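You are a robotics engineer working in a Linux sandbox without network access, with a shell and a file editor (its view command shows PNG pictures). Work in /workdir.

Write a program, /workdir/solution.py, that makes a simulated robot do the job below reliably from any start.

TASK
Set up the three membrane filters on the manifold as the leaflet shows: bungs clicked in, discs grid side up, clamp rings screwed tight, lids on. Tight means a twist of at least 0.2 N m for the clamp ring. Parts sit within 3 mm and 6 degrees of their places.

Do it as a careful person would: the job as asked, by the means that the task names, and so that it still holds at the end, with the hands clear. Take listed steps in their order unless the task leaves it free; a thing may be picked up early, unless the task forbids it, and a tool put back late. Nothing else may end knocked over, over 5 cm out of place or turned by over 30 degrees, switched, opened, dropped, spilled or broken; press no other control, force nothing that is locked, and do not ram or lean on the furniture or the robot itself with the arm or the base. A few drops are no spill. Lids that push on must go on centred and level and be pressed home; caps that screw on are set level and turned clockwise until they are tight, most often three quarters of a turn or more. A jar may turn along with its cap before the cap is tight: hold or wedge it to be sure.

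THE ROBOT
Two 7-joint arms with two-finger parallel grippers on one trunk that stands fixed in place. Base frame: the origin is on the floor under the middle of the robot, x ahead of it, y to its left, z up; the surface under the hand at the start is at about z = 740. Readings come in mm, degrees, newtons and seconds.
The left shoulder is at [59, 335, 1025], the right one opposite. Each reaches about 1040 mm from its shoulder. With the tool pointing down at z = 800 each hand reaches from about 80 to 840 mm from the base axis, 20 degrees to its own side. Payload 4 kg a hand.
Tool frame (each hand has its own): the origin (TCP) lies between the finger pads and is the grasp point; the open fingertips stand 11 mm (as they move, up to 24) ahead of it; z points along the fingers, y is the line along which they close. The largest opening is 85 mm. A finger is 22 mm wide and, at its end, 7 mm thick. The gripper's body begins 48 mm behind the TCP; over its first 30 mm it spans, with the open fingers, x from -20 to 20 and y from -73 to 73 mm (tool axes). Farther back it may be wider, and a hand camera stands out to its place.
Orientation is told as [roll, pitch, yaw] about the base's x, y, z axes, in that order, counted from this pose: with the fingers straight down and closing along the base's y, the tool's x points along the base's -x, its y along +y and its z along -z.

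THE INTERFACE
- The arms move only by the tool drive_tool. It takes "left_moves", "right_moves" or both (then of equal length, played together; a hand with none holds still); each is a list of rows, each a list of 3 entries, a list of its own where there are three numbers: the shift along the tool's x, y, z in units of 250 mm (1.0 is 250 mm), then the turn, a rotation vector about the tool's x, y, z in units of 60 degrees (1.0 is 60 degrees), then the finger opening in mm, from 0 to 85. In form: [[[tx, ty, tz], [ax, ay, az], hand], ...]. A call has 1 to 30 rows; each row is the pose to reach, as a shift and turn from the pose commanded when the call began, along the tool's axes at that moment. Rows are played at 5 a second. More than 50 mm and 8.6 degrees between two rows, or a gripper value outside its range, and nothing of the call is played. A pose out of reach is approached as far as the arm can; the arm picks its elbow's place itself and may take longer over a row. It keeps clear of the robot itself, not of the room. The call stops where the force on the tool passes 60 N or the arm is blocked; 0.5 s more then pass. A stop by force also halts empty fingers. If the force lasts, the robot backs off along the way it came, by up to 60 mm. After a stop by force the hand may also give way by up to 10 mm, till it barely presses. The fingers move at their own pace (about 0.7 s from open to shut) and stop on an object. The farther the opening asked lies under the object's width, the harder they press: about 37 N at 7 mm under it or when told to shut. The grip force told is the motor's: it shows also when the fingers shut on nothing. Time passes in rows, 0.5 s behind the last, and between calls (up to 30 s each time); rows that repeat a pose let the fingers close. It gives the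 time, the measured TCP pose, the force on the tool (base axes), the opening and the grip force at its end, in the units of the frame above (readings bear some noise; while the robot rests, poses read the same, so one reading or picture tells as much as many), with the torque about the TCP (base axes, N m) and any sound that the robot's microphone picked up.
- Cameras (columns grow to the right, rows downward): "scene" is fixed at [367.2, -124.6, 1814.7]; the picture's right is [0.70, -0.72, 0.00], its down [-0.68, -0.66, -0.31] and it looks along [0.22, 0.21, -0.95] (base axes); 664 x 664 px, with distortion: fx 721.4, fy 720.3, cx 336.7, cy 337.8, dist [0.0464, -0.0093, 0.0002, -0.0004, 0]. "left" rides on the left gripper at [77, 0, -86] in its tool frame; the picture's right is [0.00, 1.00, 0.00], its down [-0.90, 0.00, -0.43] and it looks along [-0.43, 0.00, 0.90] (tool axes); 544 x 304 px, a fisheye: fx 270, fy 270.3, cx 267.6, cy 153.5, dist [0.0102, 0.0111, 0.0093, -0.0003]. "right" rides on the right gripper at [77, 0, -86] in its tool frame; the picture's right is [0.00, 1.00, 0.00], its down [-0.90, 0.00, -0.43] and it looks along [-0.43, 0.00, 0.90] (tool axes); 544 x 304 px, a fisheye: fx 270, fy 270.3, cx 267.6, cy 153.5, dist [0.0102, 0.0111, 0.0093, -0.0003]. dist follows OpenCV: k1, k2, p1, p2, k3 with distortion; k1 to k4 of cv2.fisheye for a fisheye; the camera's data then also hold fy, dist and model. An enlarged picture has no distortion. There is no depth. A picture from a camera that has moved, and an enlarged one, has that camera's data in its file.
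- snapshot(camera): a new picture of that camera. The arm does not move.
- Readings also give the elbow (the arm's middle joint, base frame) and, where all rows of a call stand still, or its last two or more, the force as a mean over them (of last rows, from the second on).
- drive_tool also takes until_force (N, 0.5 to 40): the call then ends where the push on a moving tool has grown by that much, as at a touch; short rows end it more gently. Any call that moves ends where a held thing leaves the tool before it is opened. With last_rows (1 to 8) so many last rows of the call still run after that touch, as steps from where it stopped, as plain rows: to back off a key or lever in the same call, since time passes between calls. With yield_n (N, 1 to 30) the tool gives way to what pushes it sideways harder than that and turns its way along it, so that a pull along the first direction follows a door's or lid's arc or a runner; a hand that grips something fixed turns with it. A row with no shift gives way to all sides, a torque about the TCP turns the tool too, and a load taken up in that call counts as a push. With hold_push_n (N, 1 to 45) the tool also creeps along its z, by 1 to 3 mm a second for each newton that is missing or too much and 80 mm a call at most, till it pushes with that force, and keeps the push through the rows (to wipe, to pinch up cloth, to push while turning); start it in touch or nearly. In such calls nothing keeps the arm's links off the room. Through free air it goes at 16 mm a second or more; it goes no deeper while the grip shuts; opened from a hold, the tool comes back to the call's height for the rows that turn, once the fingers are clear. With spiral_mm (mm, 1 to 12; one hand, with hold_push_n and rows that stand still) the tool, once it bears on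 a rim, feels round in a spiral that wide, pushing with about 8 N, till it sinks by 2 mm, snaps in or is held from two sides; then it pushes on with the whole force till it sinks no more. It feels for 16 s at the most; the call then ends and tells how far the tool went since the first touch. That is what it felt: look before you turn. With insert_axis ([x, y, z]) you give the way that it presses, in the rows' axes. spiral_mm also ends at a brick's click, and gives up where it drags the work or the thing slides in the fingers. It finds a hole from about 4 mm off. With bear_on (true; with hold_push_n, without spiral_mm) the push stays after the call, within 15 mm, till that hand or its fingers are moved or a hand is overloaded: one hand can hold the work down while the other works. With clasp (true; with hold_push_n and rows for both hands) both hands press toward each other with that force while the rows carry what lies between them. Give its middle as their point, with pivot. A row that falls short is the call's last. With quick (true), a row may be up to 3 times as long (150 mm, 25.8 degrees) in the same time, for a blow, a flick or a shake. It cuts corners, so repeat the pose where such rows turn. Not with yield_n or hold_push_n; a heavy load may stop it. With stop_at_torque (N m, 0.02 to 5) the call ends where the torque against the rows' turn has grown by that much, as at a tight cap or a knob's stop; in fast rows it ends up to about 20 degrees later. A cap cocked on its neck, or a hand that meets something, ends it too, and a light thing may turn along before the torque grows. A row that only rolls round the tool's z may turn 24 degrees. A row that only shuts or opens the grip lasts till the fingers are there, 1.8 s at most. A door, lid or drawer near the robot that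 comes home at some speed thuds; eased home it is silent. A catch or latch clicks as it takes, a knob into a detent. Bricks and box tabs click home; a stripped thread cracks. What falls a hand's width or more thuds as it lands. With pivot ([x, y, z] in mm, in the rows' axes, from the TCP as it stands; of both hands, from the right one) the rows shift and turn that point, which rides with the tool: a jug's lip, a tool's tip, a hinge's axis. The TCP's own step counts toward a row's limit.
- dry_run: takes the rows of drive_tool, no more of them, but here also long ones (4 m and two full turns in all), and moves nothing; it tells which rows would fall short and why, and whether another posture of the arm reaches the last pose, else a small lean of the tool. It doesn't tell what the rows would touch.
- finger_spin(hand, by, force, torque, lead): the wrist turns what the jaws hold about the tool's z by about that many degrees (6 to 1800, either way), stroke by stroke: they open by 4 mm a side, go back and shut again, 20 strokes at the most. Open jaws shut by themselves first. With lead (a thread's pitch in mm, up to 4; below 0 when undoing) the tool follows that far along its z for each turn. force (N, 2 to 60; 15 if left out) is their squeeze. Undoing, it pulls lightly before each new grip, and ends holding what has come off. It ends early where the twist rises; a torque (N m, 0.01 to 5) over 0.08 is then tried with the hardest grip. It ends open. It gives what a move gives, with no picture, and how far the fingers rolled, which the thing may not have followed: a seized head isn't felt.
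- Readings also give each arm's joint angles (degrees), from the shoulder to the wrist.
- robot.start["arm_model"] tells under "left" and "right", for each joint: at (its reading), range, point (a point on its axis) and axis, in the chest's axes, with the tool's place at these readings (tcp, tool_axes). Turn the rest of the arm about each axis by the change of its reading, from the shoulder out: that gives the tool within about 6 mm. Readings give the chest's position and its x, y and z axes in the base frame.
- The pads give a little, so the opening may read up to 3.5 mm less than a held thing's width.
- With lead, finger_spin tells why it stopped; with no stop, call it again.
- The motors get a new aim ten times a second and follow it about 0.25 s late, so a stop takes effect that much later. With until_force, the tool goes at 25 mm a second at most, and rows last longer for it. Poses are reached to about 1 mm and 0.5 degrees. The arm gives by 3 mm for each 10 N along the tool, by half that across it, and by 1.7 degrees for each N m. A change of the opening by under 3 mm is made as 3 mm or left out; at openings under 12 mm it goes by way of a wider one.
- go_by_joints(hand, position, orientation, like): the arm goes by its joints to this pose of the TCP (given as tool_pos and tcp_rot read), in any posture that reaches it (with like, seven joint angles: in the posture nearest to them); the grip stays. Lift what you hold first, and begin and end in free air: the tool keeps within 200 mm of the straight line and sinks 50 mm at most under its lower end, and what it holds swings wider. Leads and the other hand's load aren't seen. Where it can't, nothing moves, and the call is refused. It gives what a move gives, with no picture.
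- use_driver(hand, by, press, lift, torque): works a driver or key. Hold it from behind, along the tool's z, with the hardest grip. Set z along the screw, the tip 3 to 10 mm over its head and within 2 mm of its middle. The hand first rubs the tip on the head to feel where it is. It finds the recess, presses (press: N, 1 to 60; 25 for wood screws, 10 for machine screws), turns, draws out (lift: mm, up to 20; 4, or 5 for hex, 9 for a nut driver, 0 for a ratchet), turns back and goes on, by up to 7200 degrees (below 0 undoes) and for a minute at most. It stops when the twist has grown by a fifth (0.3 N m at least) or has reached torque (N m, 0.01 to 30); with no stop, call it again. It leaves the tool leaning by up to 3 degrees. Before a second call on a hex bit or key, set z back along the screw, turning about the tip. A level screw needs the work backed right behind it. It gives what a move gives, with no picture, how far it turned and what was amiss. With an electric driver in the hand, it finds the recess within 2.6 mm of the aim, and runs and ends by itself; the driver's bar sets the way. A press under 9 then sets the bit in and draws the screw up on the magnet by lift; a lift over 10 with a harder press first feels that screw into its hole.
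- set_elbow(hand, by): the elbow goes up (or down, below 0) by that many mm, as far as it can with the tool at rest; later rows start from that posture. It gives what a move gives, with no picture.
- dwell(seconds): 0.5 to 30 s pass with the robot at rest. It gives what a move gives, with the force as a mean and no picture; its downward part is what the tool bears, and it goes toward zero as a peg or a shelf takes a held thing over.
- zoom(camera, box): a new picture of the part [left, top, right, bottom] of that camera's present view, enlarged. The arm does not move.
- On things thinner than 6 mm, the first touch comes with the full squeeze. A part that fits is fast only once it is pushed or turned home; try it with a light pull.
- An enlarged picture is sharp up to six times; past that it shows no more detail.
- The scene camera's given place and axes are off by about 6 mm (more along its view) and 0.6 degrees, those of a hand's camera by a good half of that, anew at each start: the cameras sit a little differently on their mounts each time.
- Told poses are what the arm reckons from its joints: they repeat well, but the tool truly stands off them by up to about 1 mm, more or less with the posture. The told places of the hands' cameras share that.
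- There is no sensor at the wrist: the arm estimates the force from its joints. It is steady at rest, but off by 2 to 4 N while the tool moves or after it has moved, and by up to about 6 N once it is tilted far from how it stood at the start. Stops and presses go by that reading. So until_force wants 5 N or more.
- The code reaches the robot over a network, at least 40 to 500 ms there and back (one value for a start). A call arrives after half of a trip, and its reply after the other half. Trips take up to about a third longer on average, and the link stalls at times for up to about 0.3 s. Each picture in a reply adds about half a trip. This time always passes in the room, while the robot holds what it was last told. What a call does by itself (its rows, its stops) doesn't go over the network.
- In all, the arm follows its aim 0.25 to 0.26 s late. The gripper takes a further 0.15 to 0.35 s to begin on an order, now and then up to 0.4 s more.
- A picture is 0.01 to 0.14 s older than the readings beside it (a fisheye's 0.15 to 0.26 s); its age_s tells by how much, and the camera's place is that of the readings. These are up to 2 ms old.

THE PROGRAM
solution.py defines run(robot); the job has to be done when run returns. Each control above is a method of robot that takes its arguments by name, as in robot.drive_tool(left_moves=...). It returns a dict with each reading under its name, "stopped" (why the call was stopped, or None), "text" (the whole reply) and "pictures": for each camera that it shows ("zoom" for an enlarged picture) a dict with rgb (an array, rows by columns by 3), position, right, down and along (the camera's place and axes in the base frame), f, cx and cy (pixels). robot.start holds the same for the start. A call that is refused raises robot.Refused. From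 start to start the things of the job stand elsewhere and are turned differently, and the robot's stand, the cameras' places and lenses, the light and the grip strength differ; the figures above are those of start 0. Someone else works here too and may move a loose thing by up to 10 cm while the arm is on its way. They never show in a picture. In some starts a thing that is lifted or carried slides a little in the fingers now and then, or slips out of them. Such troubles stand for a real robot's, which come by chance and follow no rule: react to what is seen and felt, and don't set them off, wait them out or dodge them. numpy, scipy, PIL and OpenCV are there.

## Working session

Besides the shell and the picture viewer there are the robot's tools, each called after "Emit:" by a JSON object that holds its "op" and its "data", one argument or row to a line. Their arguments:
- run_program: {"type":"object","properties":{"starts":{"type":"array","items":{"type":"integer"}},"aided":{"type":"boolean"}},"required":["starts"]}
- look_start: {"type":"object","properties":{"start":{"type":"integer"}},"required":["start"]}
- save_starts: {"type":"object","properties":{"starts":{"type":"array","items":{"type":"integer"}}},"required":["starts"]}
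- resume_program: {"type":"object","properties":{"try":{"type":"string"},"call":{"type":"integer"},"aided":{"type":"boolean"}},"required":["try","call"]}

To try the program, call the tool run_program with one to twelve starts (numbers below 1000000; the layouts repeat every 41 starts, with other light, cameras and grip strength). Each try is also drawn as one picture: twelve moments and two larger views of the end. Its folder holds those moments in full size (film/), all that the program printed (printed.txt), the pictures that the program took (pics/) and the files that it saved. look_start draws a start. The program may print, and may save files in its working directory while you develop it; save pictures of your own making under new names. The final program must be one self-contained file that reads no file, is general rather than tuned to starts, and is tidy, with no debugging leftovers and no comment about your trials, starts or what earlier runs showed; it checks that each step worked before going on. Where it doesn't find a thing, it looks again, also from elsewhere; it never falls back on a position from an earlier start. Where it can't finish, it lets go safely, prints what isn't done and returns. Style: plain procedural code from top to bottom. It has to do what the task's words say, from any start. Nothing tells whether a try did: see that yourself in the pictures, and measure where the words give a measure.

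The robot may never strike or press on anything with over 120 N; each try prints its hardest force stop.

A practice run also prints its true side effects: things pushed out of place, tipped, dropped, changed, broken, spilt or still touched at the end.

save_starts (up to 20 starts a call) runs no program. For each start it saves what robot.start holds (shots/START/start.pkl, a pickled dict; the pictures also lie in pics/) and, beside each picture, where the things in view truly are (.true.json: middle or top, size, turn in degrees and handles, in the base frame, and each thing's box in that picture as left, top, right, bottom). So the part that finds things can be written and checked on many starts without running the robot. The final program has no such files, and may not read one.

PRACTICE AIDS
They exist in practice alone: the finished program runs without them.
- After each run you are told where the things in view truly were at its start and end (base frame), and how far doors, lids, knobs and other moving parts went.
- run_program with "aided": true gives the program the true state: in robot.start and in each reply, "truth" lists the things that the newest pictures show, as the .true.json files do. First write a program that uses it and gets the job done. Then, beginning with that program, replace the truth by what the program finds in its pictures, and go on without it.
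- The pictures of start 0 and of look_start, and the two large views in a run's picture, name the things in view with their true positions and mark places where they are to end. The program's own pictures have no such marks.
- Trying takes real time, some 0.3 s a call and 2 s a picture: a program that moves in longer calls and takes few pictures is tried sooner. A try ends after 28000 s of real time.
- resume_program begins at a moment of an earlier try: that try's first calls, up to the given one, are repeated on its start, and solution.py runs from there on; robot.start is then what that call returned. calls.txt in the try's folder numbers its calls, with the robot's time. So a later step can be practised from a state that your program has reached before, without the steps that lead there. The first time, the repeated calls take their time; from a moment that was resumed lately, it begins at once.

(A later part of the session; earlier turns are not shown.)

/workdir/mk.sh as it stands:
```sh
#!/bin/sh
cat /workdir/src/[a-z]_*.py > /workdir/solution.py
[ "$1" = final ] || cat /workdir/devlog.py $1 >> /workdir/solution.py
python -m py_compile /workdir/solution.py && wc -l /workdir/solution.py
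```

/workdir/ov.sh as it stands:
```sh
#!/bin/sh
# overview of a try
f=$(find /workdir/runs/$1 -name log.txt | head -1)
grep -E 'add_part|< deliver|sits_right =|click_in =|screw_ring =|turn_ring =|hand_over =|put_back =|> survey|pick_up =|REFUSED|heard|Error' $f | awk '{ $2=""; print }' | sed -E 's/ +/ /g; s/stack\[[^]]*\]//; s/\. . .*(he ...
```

```bash
cd /workdir && cat t7.py devlog.py lg.sh; ./ov.sh 030_start157 | tail -30
```

```text
import re,sys,glob,os,collections
R=collections.defaultdict(list)
for f in sorted(glob.glob('runs/%s_start*/log.txt'%sys.argv[1])):
    kind=None; ind=False
    for l in open(f):
        m=re.search(r'> add_part +(\w+)',l)
        if m: kind=m[1]
        if '> deliver' in l: ind=True; seq=[]
        if ind and ('< feel_along' in l ): seq.append(l.split('=')[-1].strip()[:-1])
        if '< deliver' in l: ind=False; R[kind].append(f.split('start')[1].split('/')[0]+':'+'>'.join(seq)+('' if 'True' in l else '!'))
        if '< sits_right = False' in l: R[kind][-1]+='X'
for k,v in R.items(): print(k,' '.join(v))


# ---- dev wrapper
import pickle, time, traceback
_L=open('log.txt','w'); _V=[]; _depth=[0]; _calls=[0]; _LIMIT=[3200]
def _f(x):
    if isinstance(x,dict) and 'kind' in x: return f"{x['kind']}@{_f(x['base'])}^{_f(np.round(np.degrees(np.arcsin(np.clip(x['axis'][:2],-1,1))),1))}{'v' if x['axis'][2]<0 else ''}"+(f" sh{x['share']:.2f}" if 'share' in x else '')+(f" sc{x['score']:.2f}" if 'score' in x else '')
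    if isinstance(x,dict) and 'has' in x: return 'stack'+_f(x['place'])
    if isinstance(x,dict): return '{}'
    if isinstance(x,np.ndarray): return '['+' '.join(f'{a:.1f}' for a in x.ravel())+']' if x.size<8 else 'M'
    if isinstance(x,(list,tuple)): return '('+','.join(_f(a) for a in x)+')' if len(x)<9 else f'list{len(x)}'
    if isinstance(x,(float,np.floating)): return f'{x:.2f}'
    if isinstance(x,(str,int,bool,np.bool_,np.integer)) or x is None: return str(x)
    return ''
def _log(*a): _L.write(f"{_calls[0]:4d} {now.get('t',0):6.1f} "+' '*_depth[0]+' '.join(str(x) for x in a)+'\n'); _L.flush()
def _wrap(name,pre=True,post=None):
    g=globals()[name]
    def w(*a,**k):
        if pre: _log('>',name,*[_f(x) for x in a])
        _depth[0]+=1
        try: r=g(*a,**k)
        finally: _depth[0]-=1
        _log('<',name,*([] if pre else [_f(x) for x in a]),'=',_f(r),*(post(a,r) if post else []))
        return r
    globals()[name]=w
def _keep(a,r):
    v=a[0]
    if 'jpg' not in v: v['jpg']=cv2.imencode('.jpg',v['rgb'],[1,93])[1]; v['id']=_calls[0]
    _V.append(({k:x for k,x in v.items() if isinstance(k,str) and k not in('rgb','smooth')},a[1:],r,mount[v['hand']].copy())); return ['#%d'%(len(_V)-1)]
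def _parts(a,r): return ['\n      '+' | '.join(_f(p) for p in world['parts'])]
for _n in 'add_part fetch pick_up reach_for deliver sits_right click_in screw_ring turn_ring hand_over put_back survey survey_room calibrate review hover feel_in wriggle_in'.split():
    if _n in globals(): _wrap(_n)
for _n in 'plan_grasp plan_screwing plan_handover feel_along step_aside measure_load close_on squeeze twist travel shows_grid find_manifold measure_stack'.split():
    if _n in globals(): _wrap(_n,False)
_wrap('locate',False,_keep); _wrap('find_parts',False,_parts); _wrap('solve_mount',False,lambda a,r:[np.round(mount[a[0]],2)])
_wrap('find_room',False,lambda a,r:[_f(b[0]) for b in world['room']+world['clutter']])
class _Robot:
    def __init__(s,r): s.r=r; s.start=r.start; s.Refused=r.Refused
    def __getattr__(s,n):
        def call(**k):
            try: r=getattr(s.r,n)(**k)
            except s.Refused as e: _log('REFUSED',n,str(e)[:200]); raise
            _calls[0]+=1
            if r.get('t',0)>_LIMIT[0]: raise TimeoutError('dev limit')
            if n in('drive_tool','go_by_joints','dwell'):
                h=k.get('hand') or ('left' if 'left_moves' in k else 'right')
                ex=[l[:110] for l in r['text'].split('\n') if l.startswith('heard') or 'short' in l]
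                _log('.',n[0],h[0],r[h+'_tool_pos'],r[h+'_tcp_rot'],'F',r[h+'_wrist_force'],'op',r[h+'_opening'],r[h+'_finger_force'],'q3',r[h+'_joint angles'][2],*ex,('TOUCH' if TOUCHED in r['stopped'] else 'STOP '+r['stopped'][:150]) if r['stopped'] else '')
            elif r.get('truth') and n=='zoom': _log('T',[(t['name'].split()[-1],t['centre'],t['tilt']) for t in r['truth']][:6])
            return r
        return call
_run=run
def _save(): pickle.dump(dict(V=_V,S=_S,world=world,mount=mount,arms=arms,lens=lens),open('dev.pkl','wb'))
_S=[]
_fp=find_parts
def find_parts(views):
    _S.append(([{k:x for k,x in v.items() if isinstance(k,str) and k!='smooth'} for v in views],mount['left'].copy(),[dict(s,has=list(s['has'])) for s in world['stacks']])); _fp(views)
def run(robot):
    try: _run(_Robot(robot))
    except Exception: _log(traceback.format_exc()); print(traceback.format_exc()[-400:])
    _save(); print('t',now['t'],'calls',_calls[0])
#!/bin/sh
# lg.sh try from to [grep -v pattern]
f=$(find /workdir/runs/$1 -name log.txt | head -1)
awk -v a=$2 -v b=$3 '$1+0>=a && $1+0<=b && $1 ~ /^[0-9]+$/' $f | grep -vE "${4:-zzzz}" | sed -E 's/^ *([0-9]+) +[0-9.]+ +/\1 /; s/\{\} //; s/stopped in row/row/; s/: the force on the tool changed by as much as was asked/ touch/; s/ q3 [-0-9.]+//; s/, /,/g; s/  +/ /g; s/ sc[0-9.]+//g' | cut -c1-${W:-190}
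2 survey_room;75 survey_room
94 add_part bung ;108 pick_up=(left,0);120 deliver=True;123 sits_right=True;123 add_part=None;134 heard: snap;135 click_in=True
135 add_part bung ;148 pick_up=(left,0);160 deliver=True;163 sits_right=True;163 add_part=None;174 heard: snap;175 click_in=True
175 add_part bung ;192 pick_up=(right,0);204 deliver=True;207 sits_right=True;207 add_part=None;219 heard: snap;220 click_in=True
220 add_part holder ;235 pick_up=(left,0);247 deliver=True;250 sits_right=True;250 add_part=None
250 add_part holder ;264 pick_up=(left,0);278 deliver=True;281 sits_right=True;281 add_part=None
281 add_part holder ;296 pick_up=(left,0);308 deliver=True;311 sits_right=True;311 add_part=None
311 add_part disc ;326 pick_up=(left,0);337 deliver=True;340 sits_right=True;340 add_part=None
340 add_part disc ;354 pick_up=(left,0);365 deliver=True;368 sits_right=True;368 add_part=None
368 add_part disc ;382 pick_up=(left,0);394 deliver=True;397 sits_right=True;397 add_part=None
397 add_part funnel ;411 pick_up=(left,0);423 deliver=True;426 sits_right=True;426 add_part=None
426 add_part funnel ;441 pick_up=(left,0);452 deliver=True;455 sits_right=True;455 add_part=None
455 add_part funnel ;470 pick_up=(right,0);481 deliver=True;484 sits_right=True;484 add_part=None
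484 add_part ring ;499 pick_up=(left,0);512 deliver=True;515 sits_right=True;515 add_part=None;566 turn_ring=True;580 screw_ring=True
580 add_part ring ;594 pick_up=(left,0);606 deliver=True;609 sits_right=True;609 add_part=None;661 turn_ring=True;674 screw_ring=True
674 add_part ring ;688 pick_up=(right,0);701 deliver=True;704 sits_right=True;704 add_part=None;758 turn_ring=True;771 screw_ring=True
771 add_part lid ;785 pick_up=(left,0);797 deliver=True;800 sits_right=True;800 add_part=None
800 add_part lid ;815 pick_up=(left,0);827 deliver=True;830 sits_right=True;830 add_part=None
830 add_part lid ;843 pick_up=None;843 survey;871 sits_right=False;887 pick_up=(right,0);899 deliver=True;902 sits_right=True;902 add_part=None;
```

View /workdir/runs/030_start156/film.png

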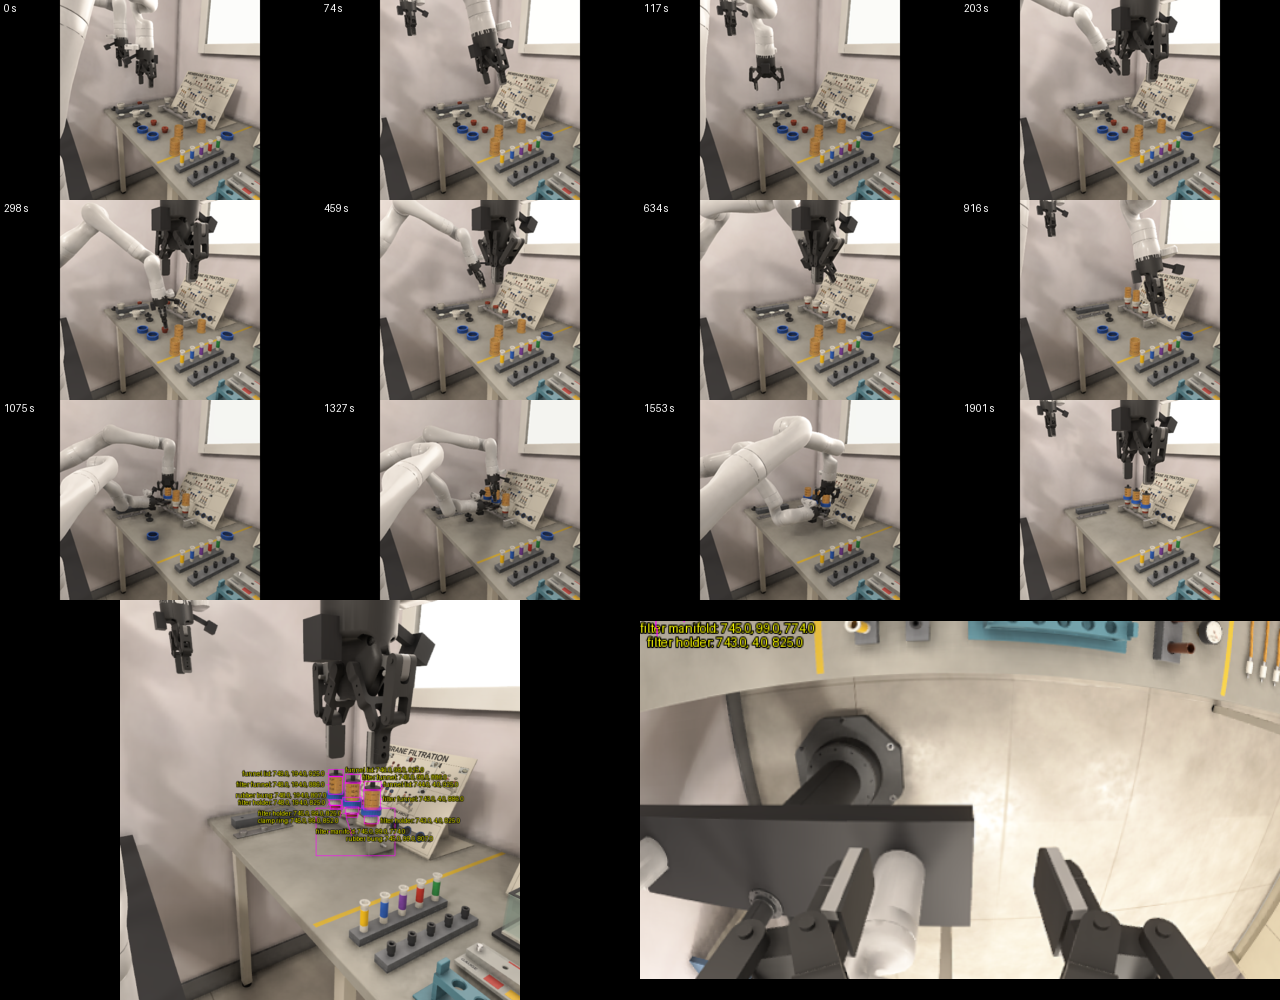

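```bash
cd /workdir && W=170 ./lg.sh 030_start157 830 845 '^ *[0-9]+ +[0-9.]+ +\. ' | head -30; echo; W=170 ./lg.sh 030_start156 315 320 | head -24; echo; W=170 ./lg.sh 030_start165 406 411 | head -20
```

```text
830 < locate lid@[541.0 99.3 911.0]^[0.0 0.0] 4 2 () = lid@[541.3 98.9 910.8]^[0.0 -0.0] sh0.70 #127
830 < sits_right = True
830 < add_part = None
830 > add_part lid stack[534.4 6.2 0.0]
830 > fetch lid stack[534.4 6.2 0.0]
830 > pick_up lid@[607.0 -146.0 740.0]^[0.0 0.0] stack[534.4 6.2 0.0]
830 > reach_for lid@[607.0 -146.0 740.0]^[0.0 0.0] stack[534.4 6.2 0.0]
830 < plan_grasp lid@[607.0 -146.0 740.0]^[0.0 0.0] stack[534.4 6.2 0.0] (left,right) = (right,0,0,[18.5 46.0 0.0 73.2 -0.0 60.8 -3.5])
832 < travel left [3.9 -3.1 0.0 74.6 -0.0 108.4 -3.9] = True
835 < travel right [18.5 46.0 0.0 73.2 -0.0 60.8 -3.5] = True
837 < locate lid@[607.0 -146.0 740.0]^[0.0 0.0] 14 1 = lid@[607.0 -145.7 739.5]^[-0.1 -0.0] sh0.71 #128
840 < locate lid@[607.0 -145.7 739.5]^[-0.1 -0.0] sh0.71 6 1 = None #129
840 < locate lid@[607.0 -145.7 739.5]^[-0.1 -0.0] sh0.71 6 30 ([1.0 0.0 0.0],[0.7 0.7 0.0],[-0.0 1.0 0.0],[-0.7 0.7 -0.0]) = None #130
840 < locate lid@[606.9 -145.7 766.5]^[0.1 0.0]v 6 3 = None #131
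841 < step_aside right = None
843 < locate lid@[607.0 -145.7 739.5]^[-0.1 -0.0] sh0.71 14 1 = None #132
843 < locate lid@[607.0 -145.7 739.5]^[-0.1 -0.0] sh0.71 14 30 ([1.0 0.0 0.0],[0.7 0.7 0.0],[-0.0 1.0 0.0],[-0.7 0.7 -0.0]) = None #133
843 < locate lid@[606.9 -145.7 766.5]^[0.1 0.0]v 14 3 = None #134
843 < reach_for = None
843 < pick_up = None
843 < fetch = None
843 > survey 
845 < travel right [-19.9 -2.3 0.0 95.2 0.0 87.1 19.9] = True

315 . d l [598.9,283.2,783.7] [0.0,12.0,-150.1] F [0.1,0.1,1.3] op 52.5 0.0 
316 . d l [598.8,283.2,780.0] [-0.1,12.0,-150.1] F [-0.6,0.4,0.6] op 52.5 0.1 
316 < feel_along left [598.8 283.2 780.1] [-0.0 -0.0 -1.0] (4,0) 8 = -0.12
317 . d l [598.9,283.1,780.4] [0.0,12.0,-150.1] F [-0.7,0.3,0.7] op 37.6 16.5 
317 < close_on left disc@[598.8 283.2 755.0]^[0.1 0.1] sh0.65 0 = True
318 . d l [598.1,283.1,855.7] [0.1,12.1,-150.1] F [0.3,0.9,-0.6] op 35.3 0.1 STOP row 5 (left hand): the held thing left the tool; the commanded pose is now the measured 
318 < pick_up = (left,0)
318 > put_back left
319 . d l [598.0,283.1,855.4] [0.0,12.1,-150.1] F [0.3,1.0,-0.5] op 45.2 0.1 
319 < put_back = None
319 < fetch = None
319 > survey 
320 . g r [340.5,-429.7,1120.3] [-0.1,0.0,179.9] F [-1.3,-1.3,1.9] op 0.0 30.5 
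320 < travel right [-19.9 -2.3 0.0 95.1 0.0 87.2 19.9] = True

406 . d l [512.9,-120.8,806.0] [0.0,0.0,135.2] F [0.9,-0.1,1.9] op 57.6 0.1 
407 . d l [513.2,-120.9,802.1] [0.0,0.0,135.2] F [0.2,-1.1,2.5] op 57.6 0.1 
407 < feel_along left [513.1 -120.7 802.4] [-0.0 -0.0 -1.0] (4,0) 8 = -0.29
408 . d l [513.1,-121.1,802.2] [0.0,0.0,135.2] F [0.1,-1.2,2.2] op 43.5 25.9 
408 < close_on left funnel@[513.2 -120.7 740.2]^[-0.1 -0.0] sh0.73 0 = True
409 . d l [512.9,-120.5,877.6] [0.0,0.2,135.2] F [-0.1,-1.6,0.6] op 39.6 0.1 STOP row 5 (left hand): the held thing left the tool; the commanded pose is now the measured 
409 < pick_up = (left,0)
409 > put_back left
410 . d l [513.0,-120.6,877.8] [0.0,0.2,135.2] F [0.1,-1.8,0.6] op 50.3 0.0 
410 < put_back = None
410 < fetch = None
410 > survey 
411 . g r [339.9,-430.0,1120.2] [-0.2,0.0,-179.7] F [-0.9,0.2,-1.1] op 85.2 0.1 
411 < travel right [-19.9 -2.3 0.0 95.2 0.0 87.1 19.9] = True
```

```bash
cd /workdir && cp -r src src_030 && ./mk.sh final && tail -5 solution.py && grep -nE 'open\(|pickle|truth|import os|time\.|print\(' solution.py; awk 'length>120' solution.py | wc -l; python -m pyflakes solution.py 2>&1 | head -3; grep -nE '#' solution.py | cut -c1-140; md5sum solution.py
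```

```text
1575 /workdir/solution.py
                    break
    except robot.Refused as refusal:
        print("Stopped by a refused move:", refusal)
    withdraw(robot)
    print("Not done: " + "; ".join(still_to_do()) if still_to_do() else "All three filters are set up.")
1573:        print("Stopped by a refused move:", refusal)
1575:    print("Not done: " + "; ".join(still_to_do()) if still_to_do() else "All three filters are set up.")
0
python3.13: No module named pyflakes
20:# The parts in the leaflet's order, and the height of each one's underside once it is in place.
26:# Each part as tubes (inner radius, outer radius, from height, to height) and rims (radius, height).
48:# How far above level a part's axis points in the ways it can lie when it is not upright.
51:# Grips from a part's top and from its underside: width, opening to ask, height of the fingertips.
61:now = {}      # the newest readings
62:arms = {}     # each arm's joint model and rest posture
63:aim = {}      # the pose last commanded of each hand
64:asked = {}    # the finger opening last asked of each hand
65:held = {}     # for a hand that carries a part: the part, in the tool's frame
66:lens = {}     # each hand camera as told, in the tool's frame
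67:mount = {}    # each hand camera's error: shift and turn in its own axes
68:world = {}    # loose parts, stacks on the manifold, boxes to keep clear of, and what has happened
71:# ---------------------------------------------------------------- geometry and kinematics
233:# ---------------------------------------------------------------- clearance and motion
487:# ---------------------------------------------------------------- cameras and edge models
720:# ---------------------------------------------------------------- survey of the table
724:# Views for calibrating a camera: the hand's yaw and lean, how far aside and how far away the mark is.
962:# ---------------------------------------------------------------- taking parts
968:# The part already in place on which each kind is lined up.
1220:# ---------------------------------------------------------------- building the stacks
1231:        # Squeezed rubber looks farther off than it is: take the distance at which it has only slid down.
26e7797cb96379311e030ee2ecefb5b4  solution.py
```

Emit:
{"op": "run_program", "data": {
  "starts": [40,166,168,176,182,1230,2481,3077,4512,5903,7340,9126]
}}

```text
start 40: the program ran to its end; ended at 1537 s after 925 calls; force stops 0; side effects: none; picture: runs/031_start40/film.png
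truly, at the start (base frame, mm): filter manifold middle [591.0, 160.0, 774.0], turned -89.0 degrees; filter holder middle [538.0, 340.0, 760.0], turned -15.0 degrees; membrane disc middle [317.0, 359.0, 758.0], turned -94.0 degrees; filter funnel middle [315.0, -15.0, 772.0], turned 15.0 degrees; funnel lid middle [380.0, 164.0, 754.0], turned -44.0 degrees; filter holder middle [301.0, 491.0, 769.0], turned 173.0 degrees; membrane disc middle [388.0, 354.0, 758.0], turned -94.0 degrees; filter funnel middle [461.0, -167.0, 772.0], turned -41.0 degrees; funnel lid middle [461.0, 163.0, 754.0], turned 164.0 degrees; filter holder middle [386.0, 499.0, 769.0], turned -46.0 degrees; membrane disc middle [460.0, 348.0, 758.0], turned -94.0 degrees; filter funnel middle [581.0, -115.0, 772.0], turned -67.0 degrees; funnel lid middle [618.0, -196.0, 754.0], turned 164.0 degrees; rubber bung middle [301.0, 276.0, 753.0], turned -43.0 degrees; clamp ring middle [431.0, 77.0, 750.0], turned -90.0 degrees; rubber bung middle [363.0, 267.0, 753.0], turned 68.0 degrees
truly, at the end (base frame, mm): filter manifold middle [591.0, 160.0, 774.0], turned -89.0 degrees; filter holder middle [591.0, 160.0, 825.0], turned 160.0 degrees; membrane disc middle [592.0, 65.0, 853.0], turned -148.0 degrees; filter funnel middle [590.0, 160.0, 886.0], turned 124.0 degrees; funnel lid middle [591.0, 159.0, 925.0], turned -29.0 degrees; filter holder middle [592.0, 65.0, 825.0], turned 167.0 degrees; membrane disc middle [591.0, 160.0, 853.0], turned -178.0 degrees; filter funnel middle [592.0, 65.0, 886.0], turned -82.0 degrees; funnel lid middle [590.0, 255.0, 925.0], turned 179.0 degrees; filter holder middle [590.0, 255.0, 825.0], turned -23.0 degrees; membrane disc middle [590.0, 255.0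, 853.0], turned -148.0 degrees; filter funnel middle [590.0, 255.0, 886.0], turned -23.0 degrees; funnel lid middle [591.0, 65.0, 925.0], turned 135.0 degrees; rubber bung middle [592.0, 65.0, 807.0], turned -59.0 degrees; clamp ring middle [590.0, 255.0, 852.0], turned -128.0 degrees; rubber bung middle [591.0, 160.0, 807.0], turned 68.0 degrees
All three filters are set up.

start 166: the program ran to its end; ended at 1599 s after 909 calls; force stops 0; side effects: none; picture: runs/031_start166/film.png
truly, at the start (base frame, mm): filter manifold middle [546.0, 102.0, 774.0], turned -90.0 degrees; filter holder middle [276.0, 223.0, 769.0], turned 126.0 degrees; membrane disc middle [255.0, 300.0, 758.0], turned -93.0 degrees; filter funnel middle [302.0, -206.0, 772.0], turned 110.0 degrees; funnel lid middle [353.0, 204.0, 754.0], turned -90.0 degrees; filter holder middle [352.0, 450.0, 769.0], turned -74.0 degrees; membrane disc middle [327.0, 297.0, 758.0], turned -93.0 degrees; filter funnel middle [505.0, -164.0, 772.0], turned 64.0 degrees; funnel lid middle [356.0, 125.0, 754.0], turned 155.0 degrees; filter holder middle [569.0, 358.0, 769.0], turned 72.0 degrees; membrane disc middle [399.0, 293.0, 758.0], turned -93.0 degrees; filter funnel middle [397.0, -125.0, 772.0], turned 40.0 degrees; funnel lid middle [353.0, 39.0, 754.0], turned 11.0 degrees; rubber bung middle [431.0, 151.0, 753.0], turned 82.0 degrees; clamp ring middle [274.0, -79.0, 750.0], turned 149.0 degrees; rubber bung middle [428.0, 224.0, 753.0], turned 37.0 degrees
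truly, at the end (base frame, mm): filter manifold middle [546.0, 102.0, 774.0], turned -90.0 degrees; filter holder middle [546.0, 102.0, 825.0], turned 80.0 degrees; filter funnel middle [546.0, 7.0, 886.0], turned -118.0 degrees; funnel lid middle [546.0, 197.0, 925.0], turned -74.0 degrees; filter holder middle [546.0, 7.0, 825.0], turned -125.0 degrees; membrane disc middle [546.0, 102.0, 853.0], turned -174.0 degrees; filter funnel middle [547.0, 102.0, 886.0], turned -94.0 degrees; funnel lid middle [547.0, 101.0, 925.0], turned 156.0 degrees; filter holder middle [546.0, 197.0, 825.0], turned 15.0 degrees; membrane disc middle [546.0, 197.0, 853.0], turned -153.0 degrees; filter funnel middle [546.0, 197.0, 886.0], turned -46.0 degrees; funnel lid middle [547.0, 7.0, 925.0], turned 26.0 degrees; rubber bung middle [546.0, 102.0, 807.0], turned 82.0 degrees; clamp ring middle [546.0, 7.0, 852.0], turned 118.0 degrees; rubber bung middle [546.0, 197.0, 807.0], turned 35.0 degrees; clamp ring middle [546.0, 197.0, 852.0], turned 112.0 degrees
All three filters are set up.

start 168: the program ran to its end; ended at 1476 s after 884 calls; force stops 0; side effects: none; picture: runs/031_start168/film.png
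truly, at the start (base frame, mm): filter manifold middle [559.0, 118.0, 774.0], turned -95.0 degrees; filter holder middle [401.0, 425.0, 774.0], turned -93.0 degrees; membrane disc middle [359.0, 339.0, 758.0], turned -93.0 degrees; filter funnel middle [310.0, -110.0, 772.0], turned 18.0 degrees; funnel lid middle [323.0, 189.0, 754.0], turned 44.0 degrees; filter holder middle [362.0, 510.0, 769.0], turned -65.0 degrees; membrane disc middle [431.0, 335.0, 758.0], turned -93.0 degrees; filter funnel middle [516.0, -98.0, 772.0], turned 98.0 degrees; funnel lid middle [405.0, 182.0, 754.0], turned -98.0 degrees; filter holder middle [603.0, 506.0, 769.0], turned 176.0 degrees; membrane disc middle [503.0, 331.0, 758.0], turned -93.0 degrees; filter funnel middle [650.0, -211.0, 772.0], turned 137.0 degrees; funnel lid middle [451.0, 93.0, 754.0], turned -79.0 degrees; rubber bung middle [480.0, 501.0, 753.0], turned -147.0 degrees; clamp ring middle [335.0, 16.0, 750.0], turned -89.0 degrees; rubber bung middle [351.0, 107.0, 753.0], turned -12.0 degrees
truly, at the end (base frame, mm): filter manifold middle [559.0, 118.0, 774.0], turned -95.0 degrees; filter holder middle [567.0, 213.0, 825.0], turned 132.0 degrees; filter funnel middle [559.0, 118.0, 886.0], turned -75.0 degrees; funnel lid middle [551.0, 24.0, 925.0], turned -16.0 degrees; filter holder middle [550.0, 24.0, 825.0], turned -60.0 degrees; filter funnel middle [567.0, 213.0, 886.0], turned -71.0 degrees; funnel lid middle [568.0, 213.0, 925.0], turned -83.0 degrees; filter holder middle [559.0, 118.0, 825.0], turned -149.0 degrees; membrane disc middle [567.0, 213.0, 853.0], turned 146.0 degrees; filter funnel middle [551.0, 24.0, 886.0], turned -143.0 degrees; funnel lid middle [560.0, 118.0,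 925.0], turned -4.0 degrees; rubber bung middle [550.0, 24.0, 807.0], turned -134.0 degrees; clamp ring middle [559.0, 118.0, 852.0], turned -137.0 degrees; rubber bung middle [559.0, 118.0, 807.0], turned 2.0 degrees; clamp ring middle [550.0, 24.0, 852.0], turned -19.0 degrees; rubber bung middle [567.0, 213.0, 807.0], turned 133.0 degrees
All three filters are set up.

start 176: the program ran to its end; ended at 1326 s after 874 calls; force stops 0; side effects: none; picture: runs/031_start176/film.png
truly, at the start (base frame, mm): filter manifold middle [583.0, 166.0, 774.0], turned -95.0 degrees; filter holder middle [306.0, 250.0, 769.0], turned -54.0 degrees; membrane disc middle [323.0, 340.0, 758.0], turned -90.0 degrees; filter funnel middle [608.0, -137.0, 772.0], turned 21.0 degrees; funnel lid middle [315.0, 165.0, 754.0], turned -114.0 degrees; filter holder middle [370.0, 509.0, 769.0], turned -161.0 degrees; membrane disc middle [395.0, 340.0, 758.0], turned -90.0 degrees; filter funnel middle [431.0, 61.0, 772.0], turned 118.0 degrees; funnel lid middle [399.0, 212.0, 754.0], turned -145.0 degrees; filter holder middle [561.0, 405.0, 769.0], turned -33.0 degrees; membrane disc middle [467.0, 340.0, 758.0], turned -90.0 degrees; filter funnel middle [335.0, -108.0, 772.0], turned -77.0 degrees; funnel lid middle [423.0, -166.0, 754.0], turned 82.0 degrees; rubber bung middle [472.0, 505.0, 753.0], turned 111.0 degrees; clamp ring middle [322.0, -30.0, 750.0], turned -90.0 degrees; rubber bung middle [481.0, 155.0, 753.0], turned 0.0 degrees
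truly, at the end (base frame, mm): filter manifold middle [583.0, 166.0, 774.0], turned -95.0 degrees; filter holder middle [583.0, 166.0, 825.0], turned -57.0 degrees; filter funnel middle [583.0, 166.0, 886.0], turned -63.0 degrees; funnel lid middle [584.0, 166.0, 925.0], turned -143.0 degrees; filter holder middle [575.0, 71.0, 825.0], turned 125.0 degrees; filter funnel middle [591.0, 260.0, 886.0], turned 154.0 degrees; funnel lid middle [591.0, 260.0, 925.0], turned -130.0 degrees; filter holder middle [591.0, 260.0, 825.0], turned -122.0 degrees; membrane disc middle [591.0, 260.0, 853.0], turned -150.0 degrees; filter funnel middle [575.0, 71.0, 886.0], turned 82.0 degrees; funnel lid middle [575.0, 71.0, 925.0], turned 52.0 degrees; rubber bung middle [575.0, 71.0, 807.0], turned 136.0 degrees; clamp ring middle [575.0, 71.0, 852.0], turned 179.0 degrees; rubber bung middle [583.0, 166.0, 807.0], turned 0.0 degrees; clamp ring middle [583.0, 166.0, 852.0], turned -108.0 degrees; rubber bung middle [591.0, 261.0, 807.0], turned -95.0 degrees
All three filters are set up.

start 182: the program ran to its end; ended at 1441 s after 886 calls; force stops 0; side effects: none; picture: runs/031_start182/film.png
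truly, at the start (base frame, mm): filter manifold middle [540.0, 104.0, 774.0], turned -92.0 degrees; filter holder middle [399.0, 463.0, 769.0], turned 138.0 degrees; membrane disc middle [273.0, 290.0, 758.0], turned -90.0 degrees; filter funnel middle [280.0, -202.0, 772.0], turned -10.0 degrees; funnel lid middle [258.0, 133.0, 754.0], turned -145.0 degrees; filter holder middle [250.0, 220.0, 769.0], turned -103.0 degrees; membrane disc middle [345.0, 290.0, 758.0], turned -90.0 degrees; filter funnel middle [429.0, -148.0, 772.0], turned 59.0 degrees; funnel lid middle [439.0, -9.0, 754.0], turned 107.0 degrees; filter holder middle [567.0, 350.0, 769.0], turned 150.0 degrees; membrane disc middle [417.0, 290.0, 758.0], turned -90.0 degrees; filter funnel middle [384.0, -244.0, 772.0], turned 146.0 degrees; funnel lid middle [336.0, 72.0, 754.0], turned 14.0 degrees; rubber bung middle [276.0, 443.0, 753.0], turned -106.0 degrees; clamp ring middle [247.0, -64.0, 750.0], turned -88.0 degrees; rubber bung middle [430.0, 77.0, 753.0], turned -144.0 degrees
truly, at the end (base frame, mm): filter manifold middle [540.0, 104.0, 774.0], turned -92.0 degrees; filter holder middle [538.0, 9.0, 825.0], turned -124.0 degrees; filter funnel middle [538.0, 10.0, 886.0], turned 140.0 degrees; funnel lid middle [539.0, 10.0, 925.0], turned -175.0 degrees; filter holder middle [540.0, 104.0, 825.0], turned -172.0 degrees; filter funnel middle [543.0, 199.0, 886.0], turned -5.0 degrees; funnel lid middle [543.0, 199.0, 925.0], turned -148.0 degrees; filter holder middle [542.0, 199.0, 825.0], turned 91.0 degrees; filter funnel middle [540.0, 103.0, 886.0], turned 72.0 degrees; funnel lid middle [540.0, 102.0, 925.0], turned 29.0 degrees; rubber bung middle [538.0, 9.0, 807.0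], turned -108.0 degrees; clamp ring middle [538.0, 9.0, 852.0], turned -121.0 degrees; rubber bung middle [543.0, 199.0, 807.0], turned -132.0 degrees; clamp ring middle [542.0, 199.0, 852.0], turned 122.0 degrees; rubber bung middle [540.0, 104.0, 807.0], turned 106.0 degrees; clamp ring middle [540.0, 104.0, 852.0], turned -175.0 degrees
All three filters are set up.

start 1230: the program ran to its end; ended at 2081 s after 1259 calls; force stops 0; side effects: spe column blue tipped; spe column blue was pushed out of place; picture: runs/031_start1230/film.png
truly, at the start (base frame, mm): filter manifold middle [759.0, 8.0, 774.0], turned -86.0 degrees; filter holder middle [691.0, 467.0, 769.0], turned -71.0 degrees; membrane disc middle [482.0, 297.0, 758.0], turned -93.0 degrees; filter funnel middle [507.0, -150.0, 772.0], turned -77.0 degrees; funnel lid middle [481.0, 137.0, 754.0], turned -137.0 degrees; filter holder middle [472.0, 458.0, 769.0], turned -127.0 degrees; membrane disc middle [553.0, 293.0, 758.0], turned -93.0 degrees; filter funnel middle [546.0, -61.0, 772.0], turned -101.0 degrees; funnel lid middle [639.0, 186.0, 754.0], turned -169.0 degrees; filter holder middle [567.0, 453.0, 769.0], turned -50.0 degrees; membrane disc middle [625.0, 289.0, 758.0], turned -93.0 degrees; filter funnel middle [523.0, -223.0, 772.0], turned -170.0 degrees; funnel lid middle [632.0, -52.0, 754.0], turned -167.0 degrees; rubber bung middle [460.0, 218.0, 753.0], turned -92.0 degrees; clamp ring middle [452.0, -71.0, 750.0], turned -13.0 degrees; rubber bung middle [660.0, 103.0, 753.0], turned 41.0 degrees
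truly, at the end (base frame, mm): filter manifold middle [759.0, 7.0, 774.0], turned -86.0 degrees; filter holder middle [752.0, 102.0, 825.0], turned -139.0 degrees; membrane disc middle [767.0, -88.0, 853.0], turned 40.0 degrees; filter funnel middle [759.0, 7.0, 886.0], turned -54.0 degrees; funnel lid middle [767.0, -89.0, 925.0], turned 88.0 degrees; filter holder middle [766.0, -88.0, 825.0], turned 50.0 degrees; filter funnel middle [753.0, 101.0, 886.0], turned -90.0 degrees; funnel lid middle [753.0, 101.0, 925.0], turned -170.0 degrees; filter holder middle [760.0, 7.0, 825.0], turned -154.0 degrees; filter funnel middle [767.0, -88.0, 886.0], turned -32.0 degrees; funnel lid middle [760.0, 8.0, 925.0], turned -121.0 degrees; rubber bung middle [767.0, -87.0, 807.0], turned 84.0 degrees; clamp ring middle [766.0, -88.0, 852.0], turned 75.0 degrees; rubber bung middle [752.0, 102.0, 807.0], turned 42.0 degrees; clamp ring middle [760.0, 7.0, 852.0], turned -14.0 degrees; rubber bung middle [759.0, 7.0, 807.0], turned 91.0 degrees
All three filters are set up.

start 2481: the program ran to its end; ended at 2497 s after 1578 calls; force stops 0; side effects: mf disc1 on the floor; picture: runs/031_start2481/film.png
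truly, at the start (base frame, mm): filter manifold middle [650.0, 92.0, 774.0], turned -86.0 degrees; filter holder middle [357.0, 419.0, 769.0], turned -124.0 degrees; membrane disc middle [349.0, 306.0, 758.0], turned -101.0 degrees; filter funnel middle [601.0, -158.0, 772.0], turned -98.0 degrees; funnel lid middle [501.0, 51.0, 754.0], turned 95.0 degrees; filter holder middle [738.0, 423.0, 769.0], turned 124.0 degrees; membrane disc middle [419.0, 293.0, 758.0], turned -101.0 degrees; filter funnel middle [484.0, -164.0, 772.0], turned 13.0 degrees; funnel lid middle [424.0, 183.0, 754.0], turned -28.0 degrees; filter holder middle [520.0, 443.0, 769.0], turned 6.0 degrees; membrane disc middle [490.0, 279.0, 758.0], turned -101.0 degrees; filter funnel middle [399.0, -185.0, 772.0], turned -154.0 degrees; funnel lid middle [540.0, -47.0, 754.0], turned -66.0 degrees; rubber bung middle [429.0, 98.0, 753.0], turned 59.0 degrees; clamp ring middle [363.0, -83.0, 750.0], turned 47.0 degrees; rubber bung middle [507.0, 183.0, 753.0], turned 55.0 degrees
truly, at the end (base frame, mm): filter manifold middle [650.0, 92.0, 774.0], turned -86.0 degrees; filter holder middle [657.0, -3.0, 825.0], turned 56.0 degrees; filter funnel middle [643.0, 186.0, 886.0], turned 54.0 degrees; funnel lid middle [643.0, 186.0, 925.0], turned 109.0 degrees; filter funnel middle [650.0, 91.0, 886.0], turned 95.0 degrees; funnel lid middle [424.0, 183.0, 754.0], turned -28.0 degrees; filter holder middle [649.0, 91.0, 825.0], turned -48.0 degrees; filter funnel middle [399.0, -185.0, 772.0], turned -154.0 degrees; funnel lid middle [650.0, 91.0, 925.0], turned -36.0 degrees; rubber bung middle [657.0, -3.0, 807.0], turned 59.0 degrees; clamp ring middle [649.0, 91.0, 852.0], turned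 9.0 degrees; rubber bung middle [650.0, 92.0, 807.0], turned 53.0 degrees; clamp ring middle [592.0, -241.0, 750.0], turned 11.0 degrees; rubber bung middle [643.0, 186.0, 807.0], turned -149.0 degrees; clamp ring middle [643.0, 186.0, 852.0], turned -111.0 degrees; flow valve middle [369.0, -380.0, 762.0], turned -90.0 degrees
Not done: right filter: no disc; right filter: no funnel; right filter: no ring; right filter: no lid

start 3077: the program ran to its end; ended at 1407 s after 902 calls; force stops 0; side effects: none; picture: runs/031_start3077/film.png
truly, at the start (base frame, mm): filter manifold middle [546.0, 102.0, 774.0], turned -90.0 degrees; filter holder middle [276.0, 223.0, 769.0], turned 126.0 degrees; membrane disc middle [255.0, 300.0, 758.0], turned -93.0 degrees; filter funnel middle [302.0, -206.0, 772.0], turned 110.0 degrees; funnel lid middle [353.0, 204.0, 754.0], turned -90.0 degrees; filter holder middle [352.0, 450.0, 769.0], turned -74.0 degrees; membrane disc middle [327.0, 297.0, 758.0], turned -93.0 degrees; filter funnel middle [505.0, -164.0, 772.0], turned 64.0 degrees; funnel lid middle [356.0, 125.0, 754.0], turned 155.0 degrees; filter holder middle [569.0, 358.0, 769.0], turned 72.0 degrees; membrane disc middle [399.0, 293.0, 758.0], turned -93.0 degrees; filter funnel middle [397.0, -125.0, 772.0], turned 40.0 degrees; funnel lid middle [353.0, 39.0, 754.0], turned 11.0 degrees; rubber bung middle [431.0, 151.0, 753.0], turned 82.0 degrees; clamp ring middle [274.0, -79.0, 750.0], turned 149.0 degrees; rubber bung middle [428.0, 224.0, 753.0], turned 37.0 degrees
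truly, at the end (base frame, mm): filter manifold middle [546.0, 102.0, 774.0], turned -90.0 degrees; filter holder middle [546.0, 103.0, 825.0], turned 83.0 degrees; filter funnel middle [547.0, 8.0, 886.0], turned -50.0 degrees; funnel lid middle [546.0, 197.0, 925.0], turned -74.0 degrees; filter holder middle [546.0, 8.0, 825.0], turned 30.0 degrees; membrane disc middle [546.0, 103.0, 853.0], turned -166.0 degrees; filter funnel middle [546.0, 103.0, 886.0], turned -158.0 degrees; funnel lid middle [547.0, 102.0, 925.0], turned 156.0 degrees; filter holder middle [546.0, 197.0, 825.0], turned 0.0 degrees; membrane disc middle [546.0, 197.0, 853.0], turned -165.0 degrees; filter funnel middle [546.0, 197.0, 886.0], turned -160.0 degrees; funnel lid middle [547.0, 8.0, 925.0], turned 26.0 degrees; rubber bung middle [546.0, 102.0, 807.0], turned 81.0 degrees; clamp ring middle [546.0, 8.0, 852.0], turned -89.0 degrees; rubber bung middle [546.0, 197.0, 807.0], turned 36.0 degrees; clamp ring middle [546.0, 197.0, 852.0], turned 100.0 degrees
All three filters are set up.

start 4512: the program ran to its end; ended at 1629 s after 933 calls; force stops 0; side effects: none; picture: runs/031_start4512/film.png
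truly, at the start (base frame, mm): filter manifold middle [546.0, 103.0, 774.0], turned -90.0 degrees; filter holder middle [276.0, 223.0, 769.0], turned 126.0 degrees; membrane disc middle [255.0, 300.0, 758.0], turned -93.0 degrees; filter funnel middle [302.0, -206.0, 772.0], turned 110.0 degrees; funnel lid middle [353.0, 204.0, 754.0], turned -90.0 degrees; filter holder middle [352.0, 450.0, 769.0], turned -74.0 degrees; membrane disc middle [327.0, 297.0, 758.0], turned -93.0 degrees; filter funnel middle [505.0, -164.0, 772.0], turned 64.0 degrees; funnel lid middle [356.0, 125.0, 754.0], turned 155.0 degrees; filter holder middle [569.0, 358.0, 769.0], turned 72.0 degrees; membrane disc middle [399.0, 293.0, 758.0], turned -93.0 degrees; filter funnel middle [397.0, -125.0, 772.0], turned 40.0 degrees; funnel lid middle [353.0, 39.0, 754.0], turned 11.0 degrees; rubber bung middle [431.0, 151.0, 753.0], turned 82.0 degrees; clamp ring middle [274.0, -79.0, 750.0], turned 149.0 degrees; rubber bung middle [428.0, 224.0, 753.0], turned 37.0 degrees
truly, at the end (base frame, mm): filter manifold middle [546.0, 103.0, 774.0], turned -90.0 degrees; filter holder middle [546.0, 103.0, 825.0], turned 57.0 degrees; filter funnel middle [547.0, 8.0, 886.0], turned 37.0 degrees; funnel lid middle [547.0, 198.0, 925.0], turned -74.0 degrees; filter holder middle [547.0, 8.0, 825.0], turned -104.0 degrees; filter funnel middle [547.0, 103.0, 886.0], turned 167.0 degrees; funnel lid middle [547.0, 103.0, 925.0], turned 156.0 degrees; filter holder middle [546.0, 198.0, 825.0], turned 3.0 degrees; filter funnel middle [546.0, 198.0, 886.0], turned 21.0 degrees; funnel lid middle [548.0, 8.0, 925.0], turned 27.0 degrees; rubber bung middle [546.0, 103.0, 807.0], turned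 81.0 degrees; clamp ring middle [547.0, 8.0, 852.0], turned 119.0 degrees; rubber bung middle [546.0, 198.0, 807.0], turned 35.0 degrees; clamp ring middle [546.0, 198.0, 852.0], turned 97.0 degrees; rubber bung middle [547.0, 8.0, 807.0], turned 73.0 degrees; clamp ring middle [546.0, 103.0, 852.0], turned -87.0 degrees
All three filters are set up.

start 5903: the program ran to its end; ended at 1515 s after 946 calls; force stops 0; side effects: none; picture: runs/031_start5903/film.png
truly, at the start (base frame, mm): filter manifold middle [591.0, 161.0, 774.0], turned -89.0 degrees; filter holder middle [538.0, 340.0, 760.0], turned -15.0 degrees; membrane disc middle [316.0, 359.0, 758.0], turned -94.0 degrees; filter funnel middle [315.0, -15.0, 772.0], turned 15.0 degrees; funnel lid middle [380.0, 164.0, 754.0], turned -44.0 degrees; filter holder middle [300.0, 491.0, 769.0], turned 173.0 degrees; membrane disc middle [388.0, 354.0, 758.0], turned -94.0 degrees; filter funnel middle [461.0, -167.0, 772.0], turned -41.0 degrees; funnel lid middle [461.0, 163.0, 754.0], turned 164.0 degrees; filter holder middle [386.0, 499.0, 769.0], turned -46.0 degrees; membrane disc middle [460.0, 349.0, 758.0], turned -94.0 degrees; filter funnel middle [581.0, -115.0, 772.0], turned -67.0 degrees; funnel lid middle [618.0, -196.0, 754.0], turned 164.0 degrees; rubber bung middle [301.0, 276.0, 753.0], turned -43.0 degrees; clamp ring middle [431.0, 77.0, 750.0], turned -90.0 degrees; rubber bung middle [363.0, 267.0, 753.0], turned 68.0 degrees
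truly, at the end (base frame, mm): filter manifold middle [591.0, 161.0, 774.0], turned -89.0 degrees; filter funnel middle [591.0, 161.0, 886.0], turned -77.0 degrees; funnel lid middle [591.0, 160.0, 925.0], turned -29.0 degrees; filter holder middle [592.0, 66.0, 825.0], turned -158.0 degrees; filter funnel middle [593.0, 66.0, 886.0], turned -106.0 degrees; funnel lid middle [591.0, 256.0, 925.0], turned 179.0 degrees; filter holder middle [591.0, 161.0, 825.0], turned -48.0 degrees; filter funnel middle [590.0, 256.0, 886.0], turned -63.0 degrees; funnel lid middle [593.0, 66.0, 925.0], turned 134.0 degrees; rubber bung middle [592.0, 66.0, 807.0], turned -60.0 degrees; clamp ring middle [592.0, 66.0, 852.0], turned -90.0 degrees; rubber bung middle [591.0, 161.0, 807.0], turned 71.0 degrees; clamp ring middle [590.0, 256.0, 852.0], turned 143.0 degrees; rubber bung middle [590.0, 256.0, 807.0], turned -4.0 degrees; clamp ring middle [591.0, 161.0, 852.0], turned 176.0 degrees; vial rack middle [328.0, -520.0, 775.0], turned -90.0 degrees
All three filters are set up.

start 7340: the program ran to its end; ended at 1665 s after 943 calls; force stops 0; side effects: none; picture: runs/031_start7340/film.png
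truly, at the start (base frame, mm): filter manifold middle [520.0, 105.0, 774.0], turned -89.0 degrees; filter holder middle [269.0, 438.0, 769.0], turned 162.0 degrees; membrane disc middle [266.0, 262.0, 758.0], turned -85.0 degrees; filter funnel middle [455.0, -210.0, 772.0], turned 133.0 degrees; funnel lid middle [396.0, -10.0, 754.0], turned -120.0 degrees; filter holder middle [447.0, 410.0, 769.0], turned -18.0 degrees; membrane disc middle [338.0, 269.0, 758.0], turned -85.0 degrees; filter funnel middle [539.0, -196.0, 772.0], turned -1.0 degrees; funnel lid middle [379.0, -117.0, 754.0], turned -61.0 degrees; filter holder middle [559.0, 346.0, 769.0], turned -91.0 degrees; membrane disc middle [409.0, 275.0, 758.0], turned -85.0 degrees; filter funnel middle [513.0, -121.0, 772.0], turned 22.0 degrees; funnel lid middle [414.0, 132.0, 754.0], turned 173.0 degrees; rubber bung middle [268.0, 159.0, 753.0], turned 119.0 degrees; clamp ring middle [274.0, -96.0, 750.0], turned 152.0 degrees; rubber bung middle [346.0, 177.0, 753.0], turned 154.0 degrees
truly, at the end (base frame, mm): filter manifold middle [578.0, 132.0, 774.0], turned -89.0 degrees; filter holder middle [579.0, 37.0, 825.0], turned 54.0 degrees; filter funnel middle [579.0, 37.0, 886.0], turned -147.0 degrees; funnel lid middle [578.0, 131.0, 925.0], turned -90.0 degrees; filter holder middle [578.0, 132.0, 825.0], turned -103.0 degrees; filter funnel middle [578.0, 132.0, 886.0], turned -12.0 degrees; funnel lid middle [580.0, 37.0, 925.0], turned -71.0 degrees; filter holder middle [577.0, 227.0, 825.0], turned -90.0 degrees; filter funnel middle [577.0, 227.0, 886.0], turned 164.0 degrees; funnel lid middle [578.0, 227.0, 925.0], turned -172.0 degrees; rubber bung middle [579.0, 37.0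, 807.0], turned 123.0 degrees; clamp ring middle [578.0, 132.0, 852.0], turned 127.0 degrees; rubber bung middle [578.0, 132.0, 807.0], turned 166.0 degrees; clamp ring middle [579.0, 37.0, 852.0], turned -103.0 degrees; rubber bung middle [577.0, 227.0, 807.0], turned -160.0 degrees; clamp ring middle [577.0, 227.0, 852.0], turned 26.0 degrees
All three filters are set up.

start 9126: the program ran to its end; ended at 1849 s after 933 calls; force stops 0; side effects: none; picture: runs/031_start9126/film.png
truly, at the start (base frame, mm): filter manifold middle [593.0, 203.0, 774.0], turned -94.0 degrees; filter holder middle [320.0, 470.0, 774.0], turned -91.0 degrees; membrane disc middle [303.0, 368.0, 758.0], turned -84.0 degrees; filter funnel middle [406.0, 41.0, 772.0], turned -45.0 degrees; funnel lid middle [359.0, 303.0, 754.0], turned 85.0 degrees; filter holder middle [627.0, 474.0, 769.0], turned -142.0 degrees; membrane disc middle [375.0, 375.0, 758.0], turned -84.0 degrees; filter funnel middle [454.0, -131.0, 772.0], turned 140.0 degrees; funnel lid middle [487.0, 229.0, 754.0], turned -136.0 degrees; filter holder middle [447.0, 547.0, 769.0], turned -63.0 degrees; membrane disc middle [447.0, 382.0, 758.0], turned -84.0 degrees; filter funnel middle [598.0, -170.0, 772.0], turned 10.0 degrees; funnel lid middle [476.0, 146.0, 754.0], turned -107.0 degrees; rubber bung middle [288.0, 263.0, 753.0], turned 71.0 degrees; clamp ring middle [322.0, 14.0, 750.0], turned 75.0 degrees; rubber bung middle [493.0, 305.0, 753.0], turned -157.0 degrees
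truly, at the end (base frame, mm): filter manifold middle [593.0, 203.0, 774.0], turned -94.0 degrees; filter holder middle [586.0, 109.0, 825.0], turned 143.0 degrees; filter funnel middle [601.0, 298.0, 886.0], turned -140.0 degrees; funnel lid middle [588.0, 109.0, 925.0], turned 115.0 degrees; filter holder middle [600.0, 298.0, 825.0], turned 148.0 degrees; membrane disc middle [593.0, 203.0, 853.0], turned -171.0 degrees; filter funnel middle [594.0, 203.0, 886.0], turned 96.0 degrees; funnel lid middle [601.0, 297.0, 925.0], turned -75.0 degrees; filter holder middle [593.0, 203.0, 825.0], turned -39.0 degrees; membrane disc middle [600.0, 298.0, 853.0], turned -155.0 degrees; filter funnel middle [587.0, 109.0, 886.0], turned -148.0 degrees; funnel lid middle [594.0, 204.0, 925.0], turned -61.0 degrees; rubber bung middle [593.0, 203.0, 807.0], turned 71.0 degrees; clamp ring middle [586.0, 109.0, 852.0], turned 8.0 degrees; rubber bung middle [600.0, 298.0, 807.0], turned -158.0 degrees; clamp ring middle [593.0, 203.0, 852.0], turned 79.0 degrees
All three filters are set up.
```

```bash
cd /workdir && ls runs/031_start1230 runs/031_start1230/pics | head -20; head -c 900 runs/031_start1230/calls.txt; echo; for s in 1230 2481; do echo == $s; grep -niE 'thud|left the tool|heard|stop' runs/031_start$s/calls.txt | cut -c1-200 | head -30; done
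```

```text
runs/031_start1230:
calls.txt
film
film.png
pics
printed.txt
solution.py

runs/031_start1230/pics:
000_left.json
000_left.png
000_right.json
000_right.png
000_scene.json
000_scene.png
007_left.json
007_left.png
009_left.json
009_left.png
012_left.json
1 1.4 s drive_tool
2 2.6 s drive_tool
3 10.3 s go_by_joints
4 19.3 s go_by_joints
5 19.4 s snapshot
6 21.9 s go_by_joints
7 22.1 s snapshot
8 24.5 s go_by_joints
9 24.6 s snapshot
10 26.5 s go_by_joints
11 26.6 s snapshot
12 28.8 s go_by_joints
13 28.9 s snapshot
14 32.1 s go_by_joints
15 32.4 s snapshot
16 34.1 s go_by_joints
17 34.3 s snapshot
18 37.2 s go_by_joints
19 37.4 s snapshot
20 39.7 s go_by_joints
21 39.8 s snapshot
22 60.7 s go_by_joints
23 62.9 s go_by_joints
24 65.9 s go_by_joints
25 69.0 s go_by_joints
26 69.9 s drive_tool
27 70.0 s zoom
28 73.9 s go_by_joints
29 74.8 s drive_tool
30 75.6 s drive_tool
31 75.7 s zoom
32 76.8 s drive_tool
33 80.1 s go_by_joints
34 80.9 s drive_tool
35 81.7 s drive_tool
36 81.8 s zoom
37 84.3 s go_by_joints
38 85.2 s drive_tool
39 85.3 s zoom
40 90.5 s go_by_joints
41 91.3 s drive_tool
42 91.4 s zoom
43 92.6 s drive_tool
44 98.4 s go_by_join
== 1230
== 2481
```

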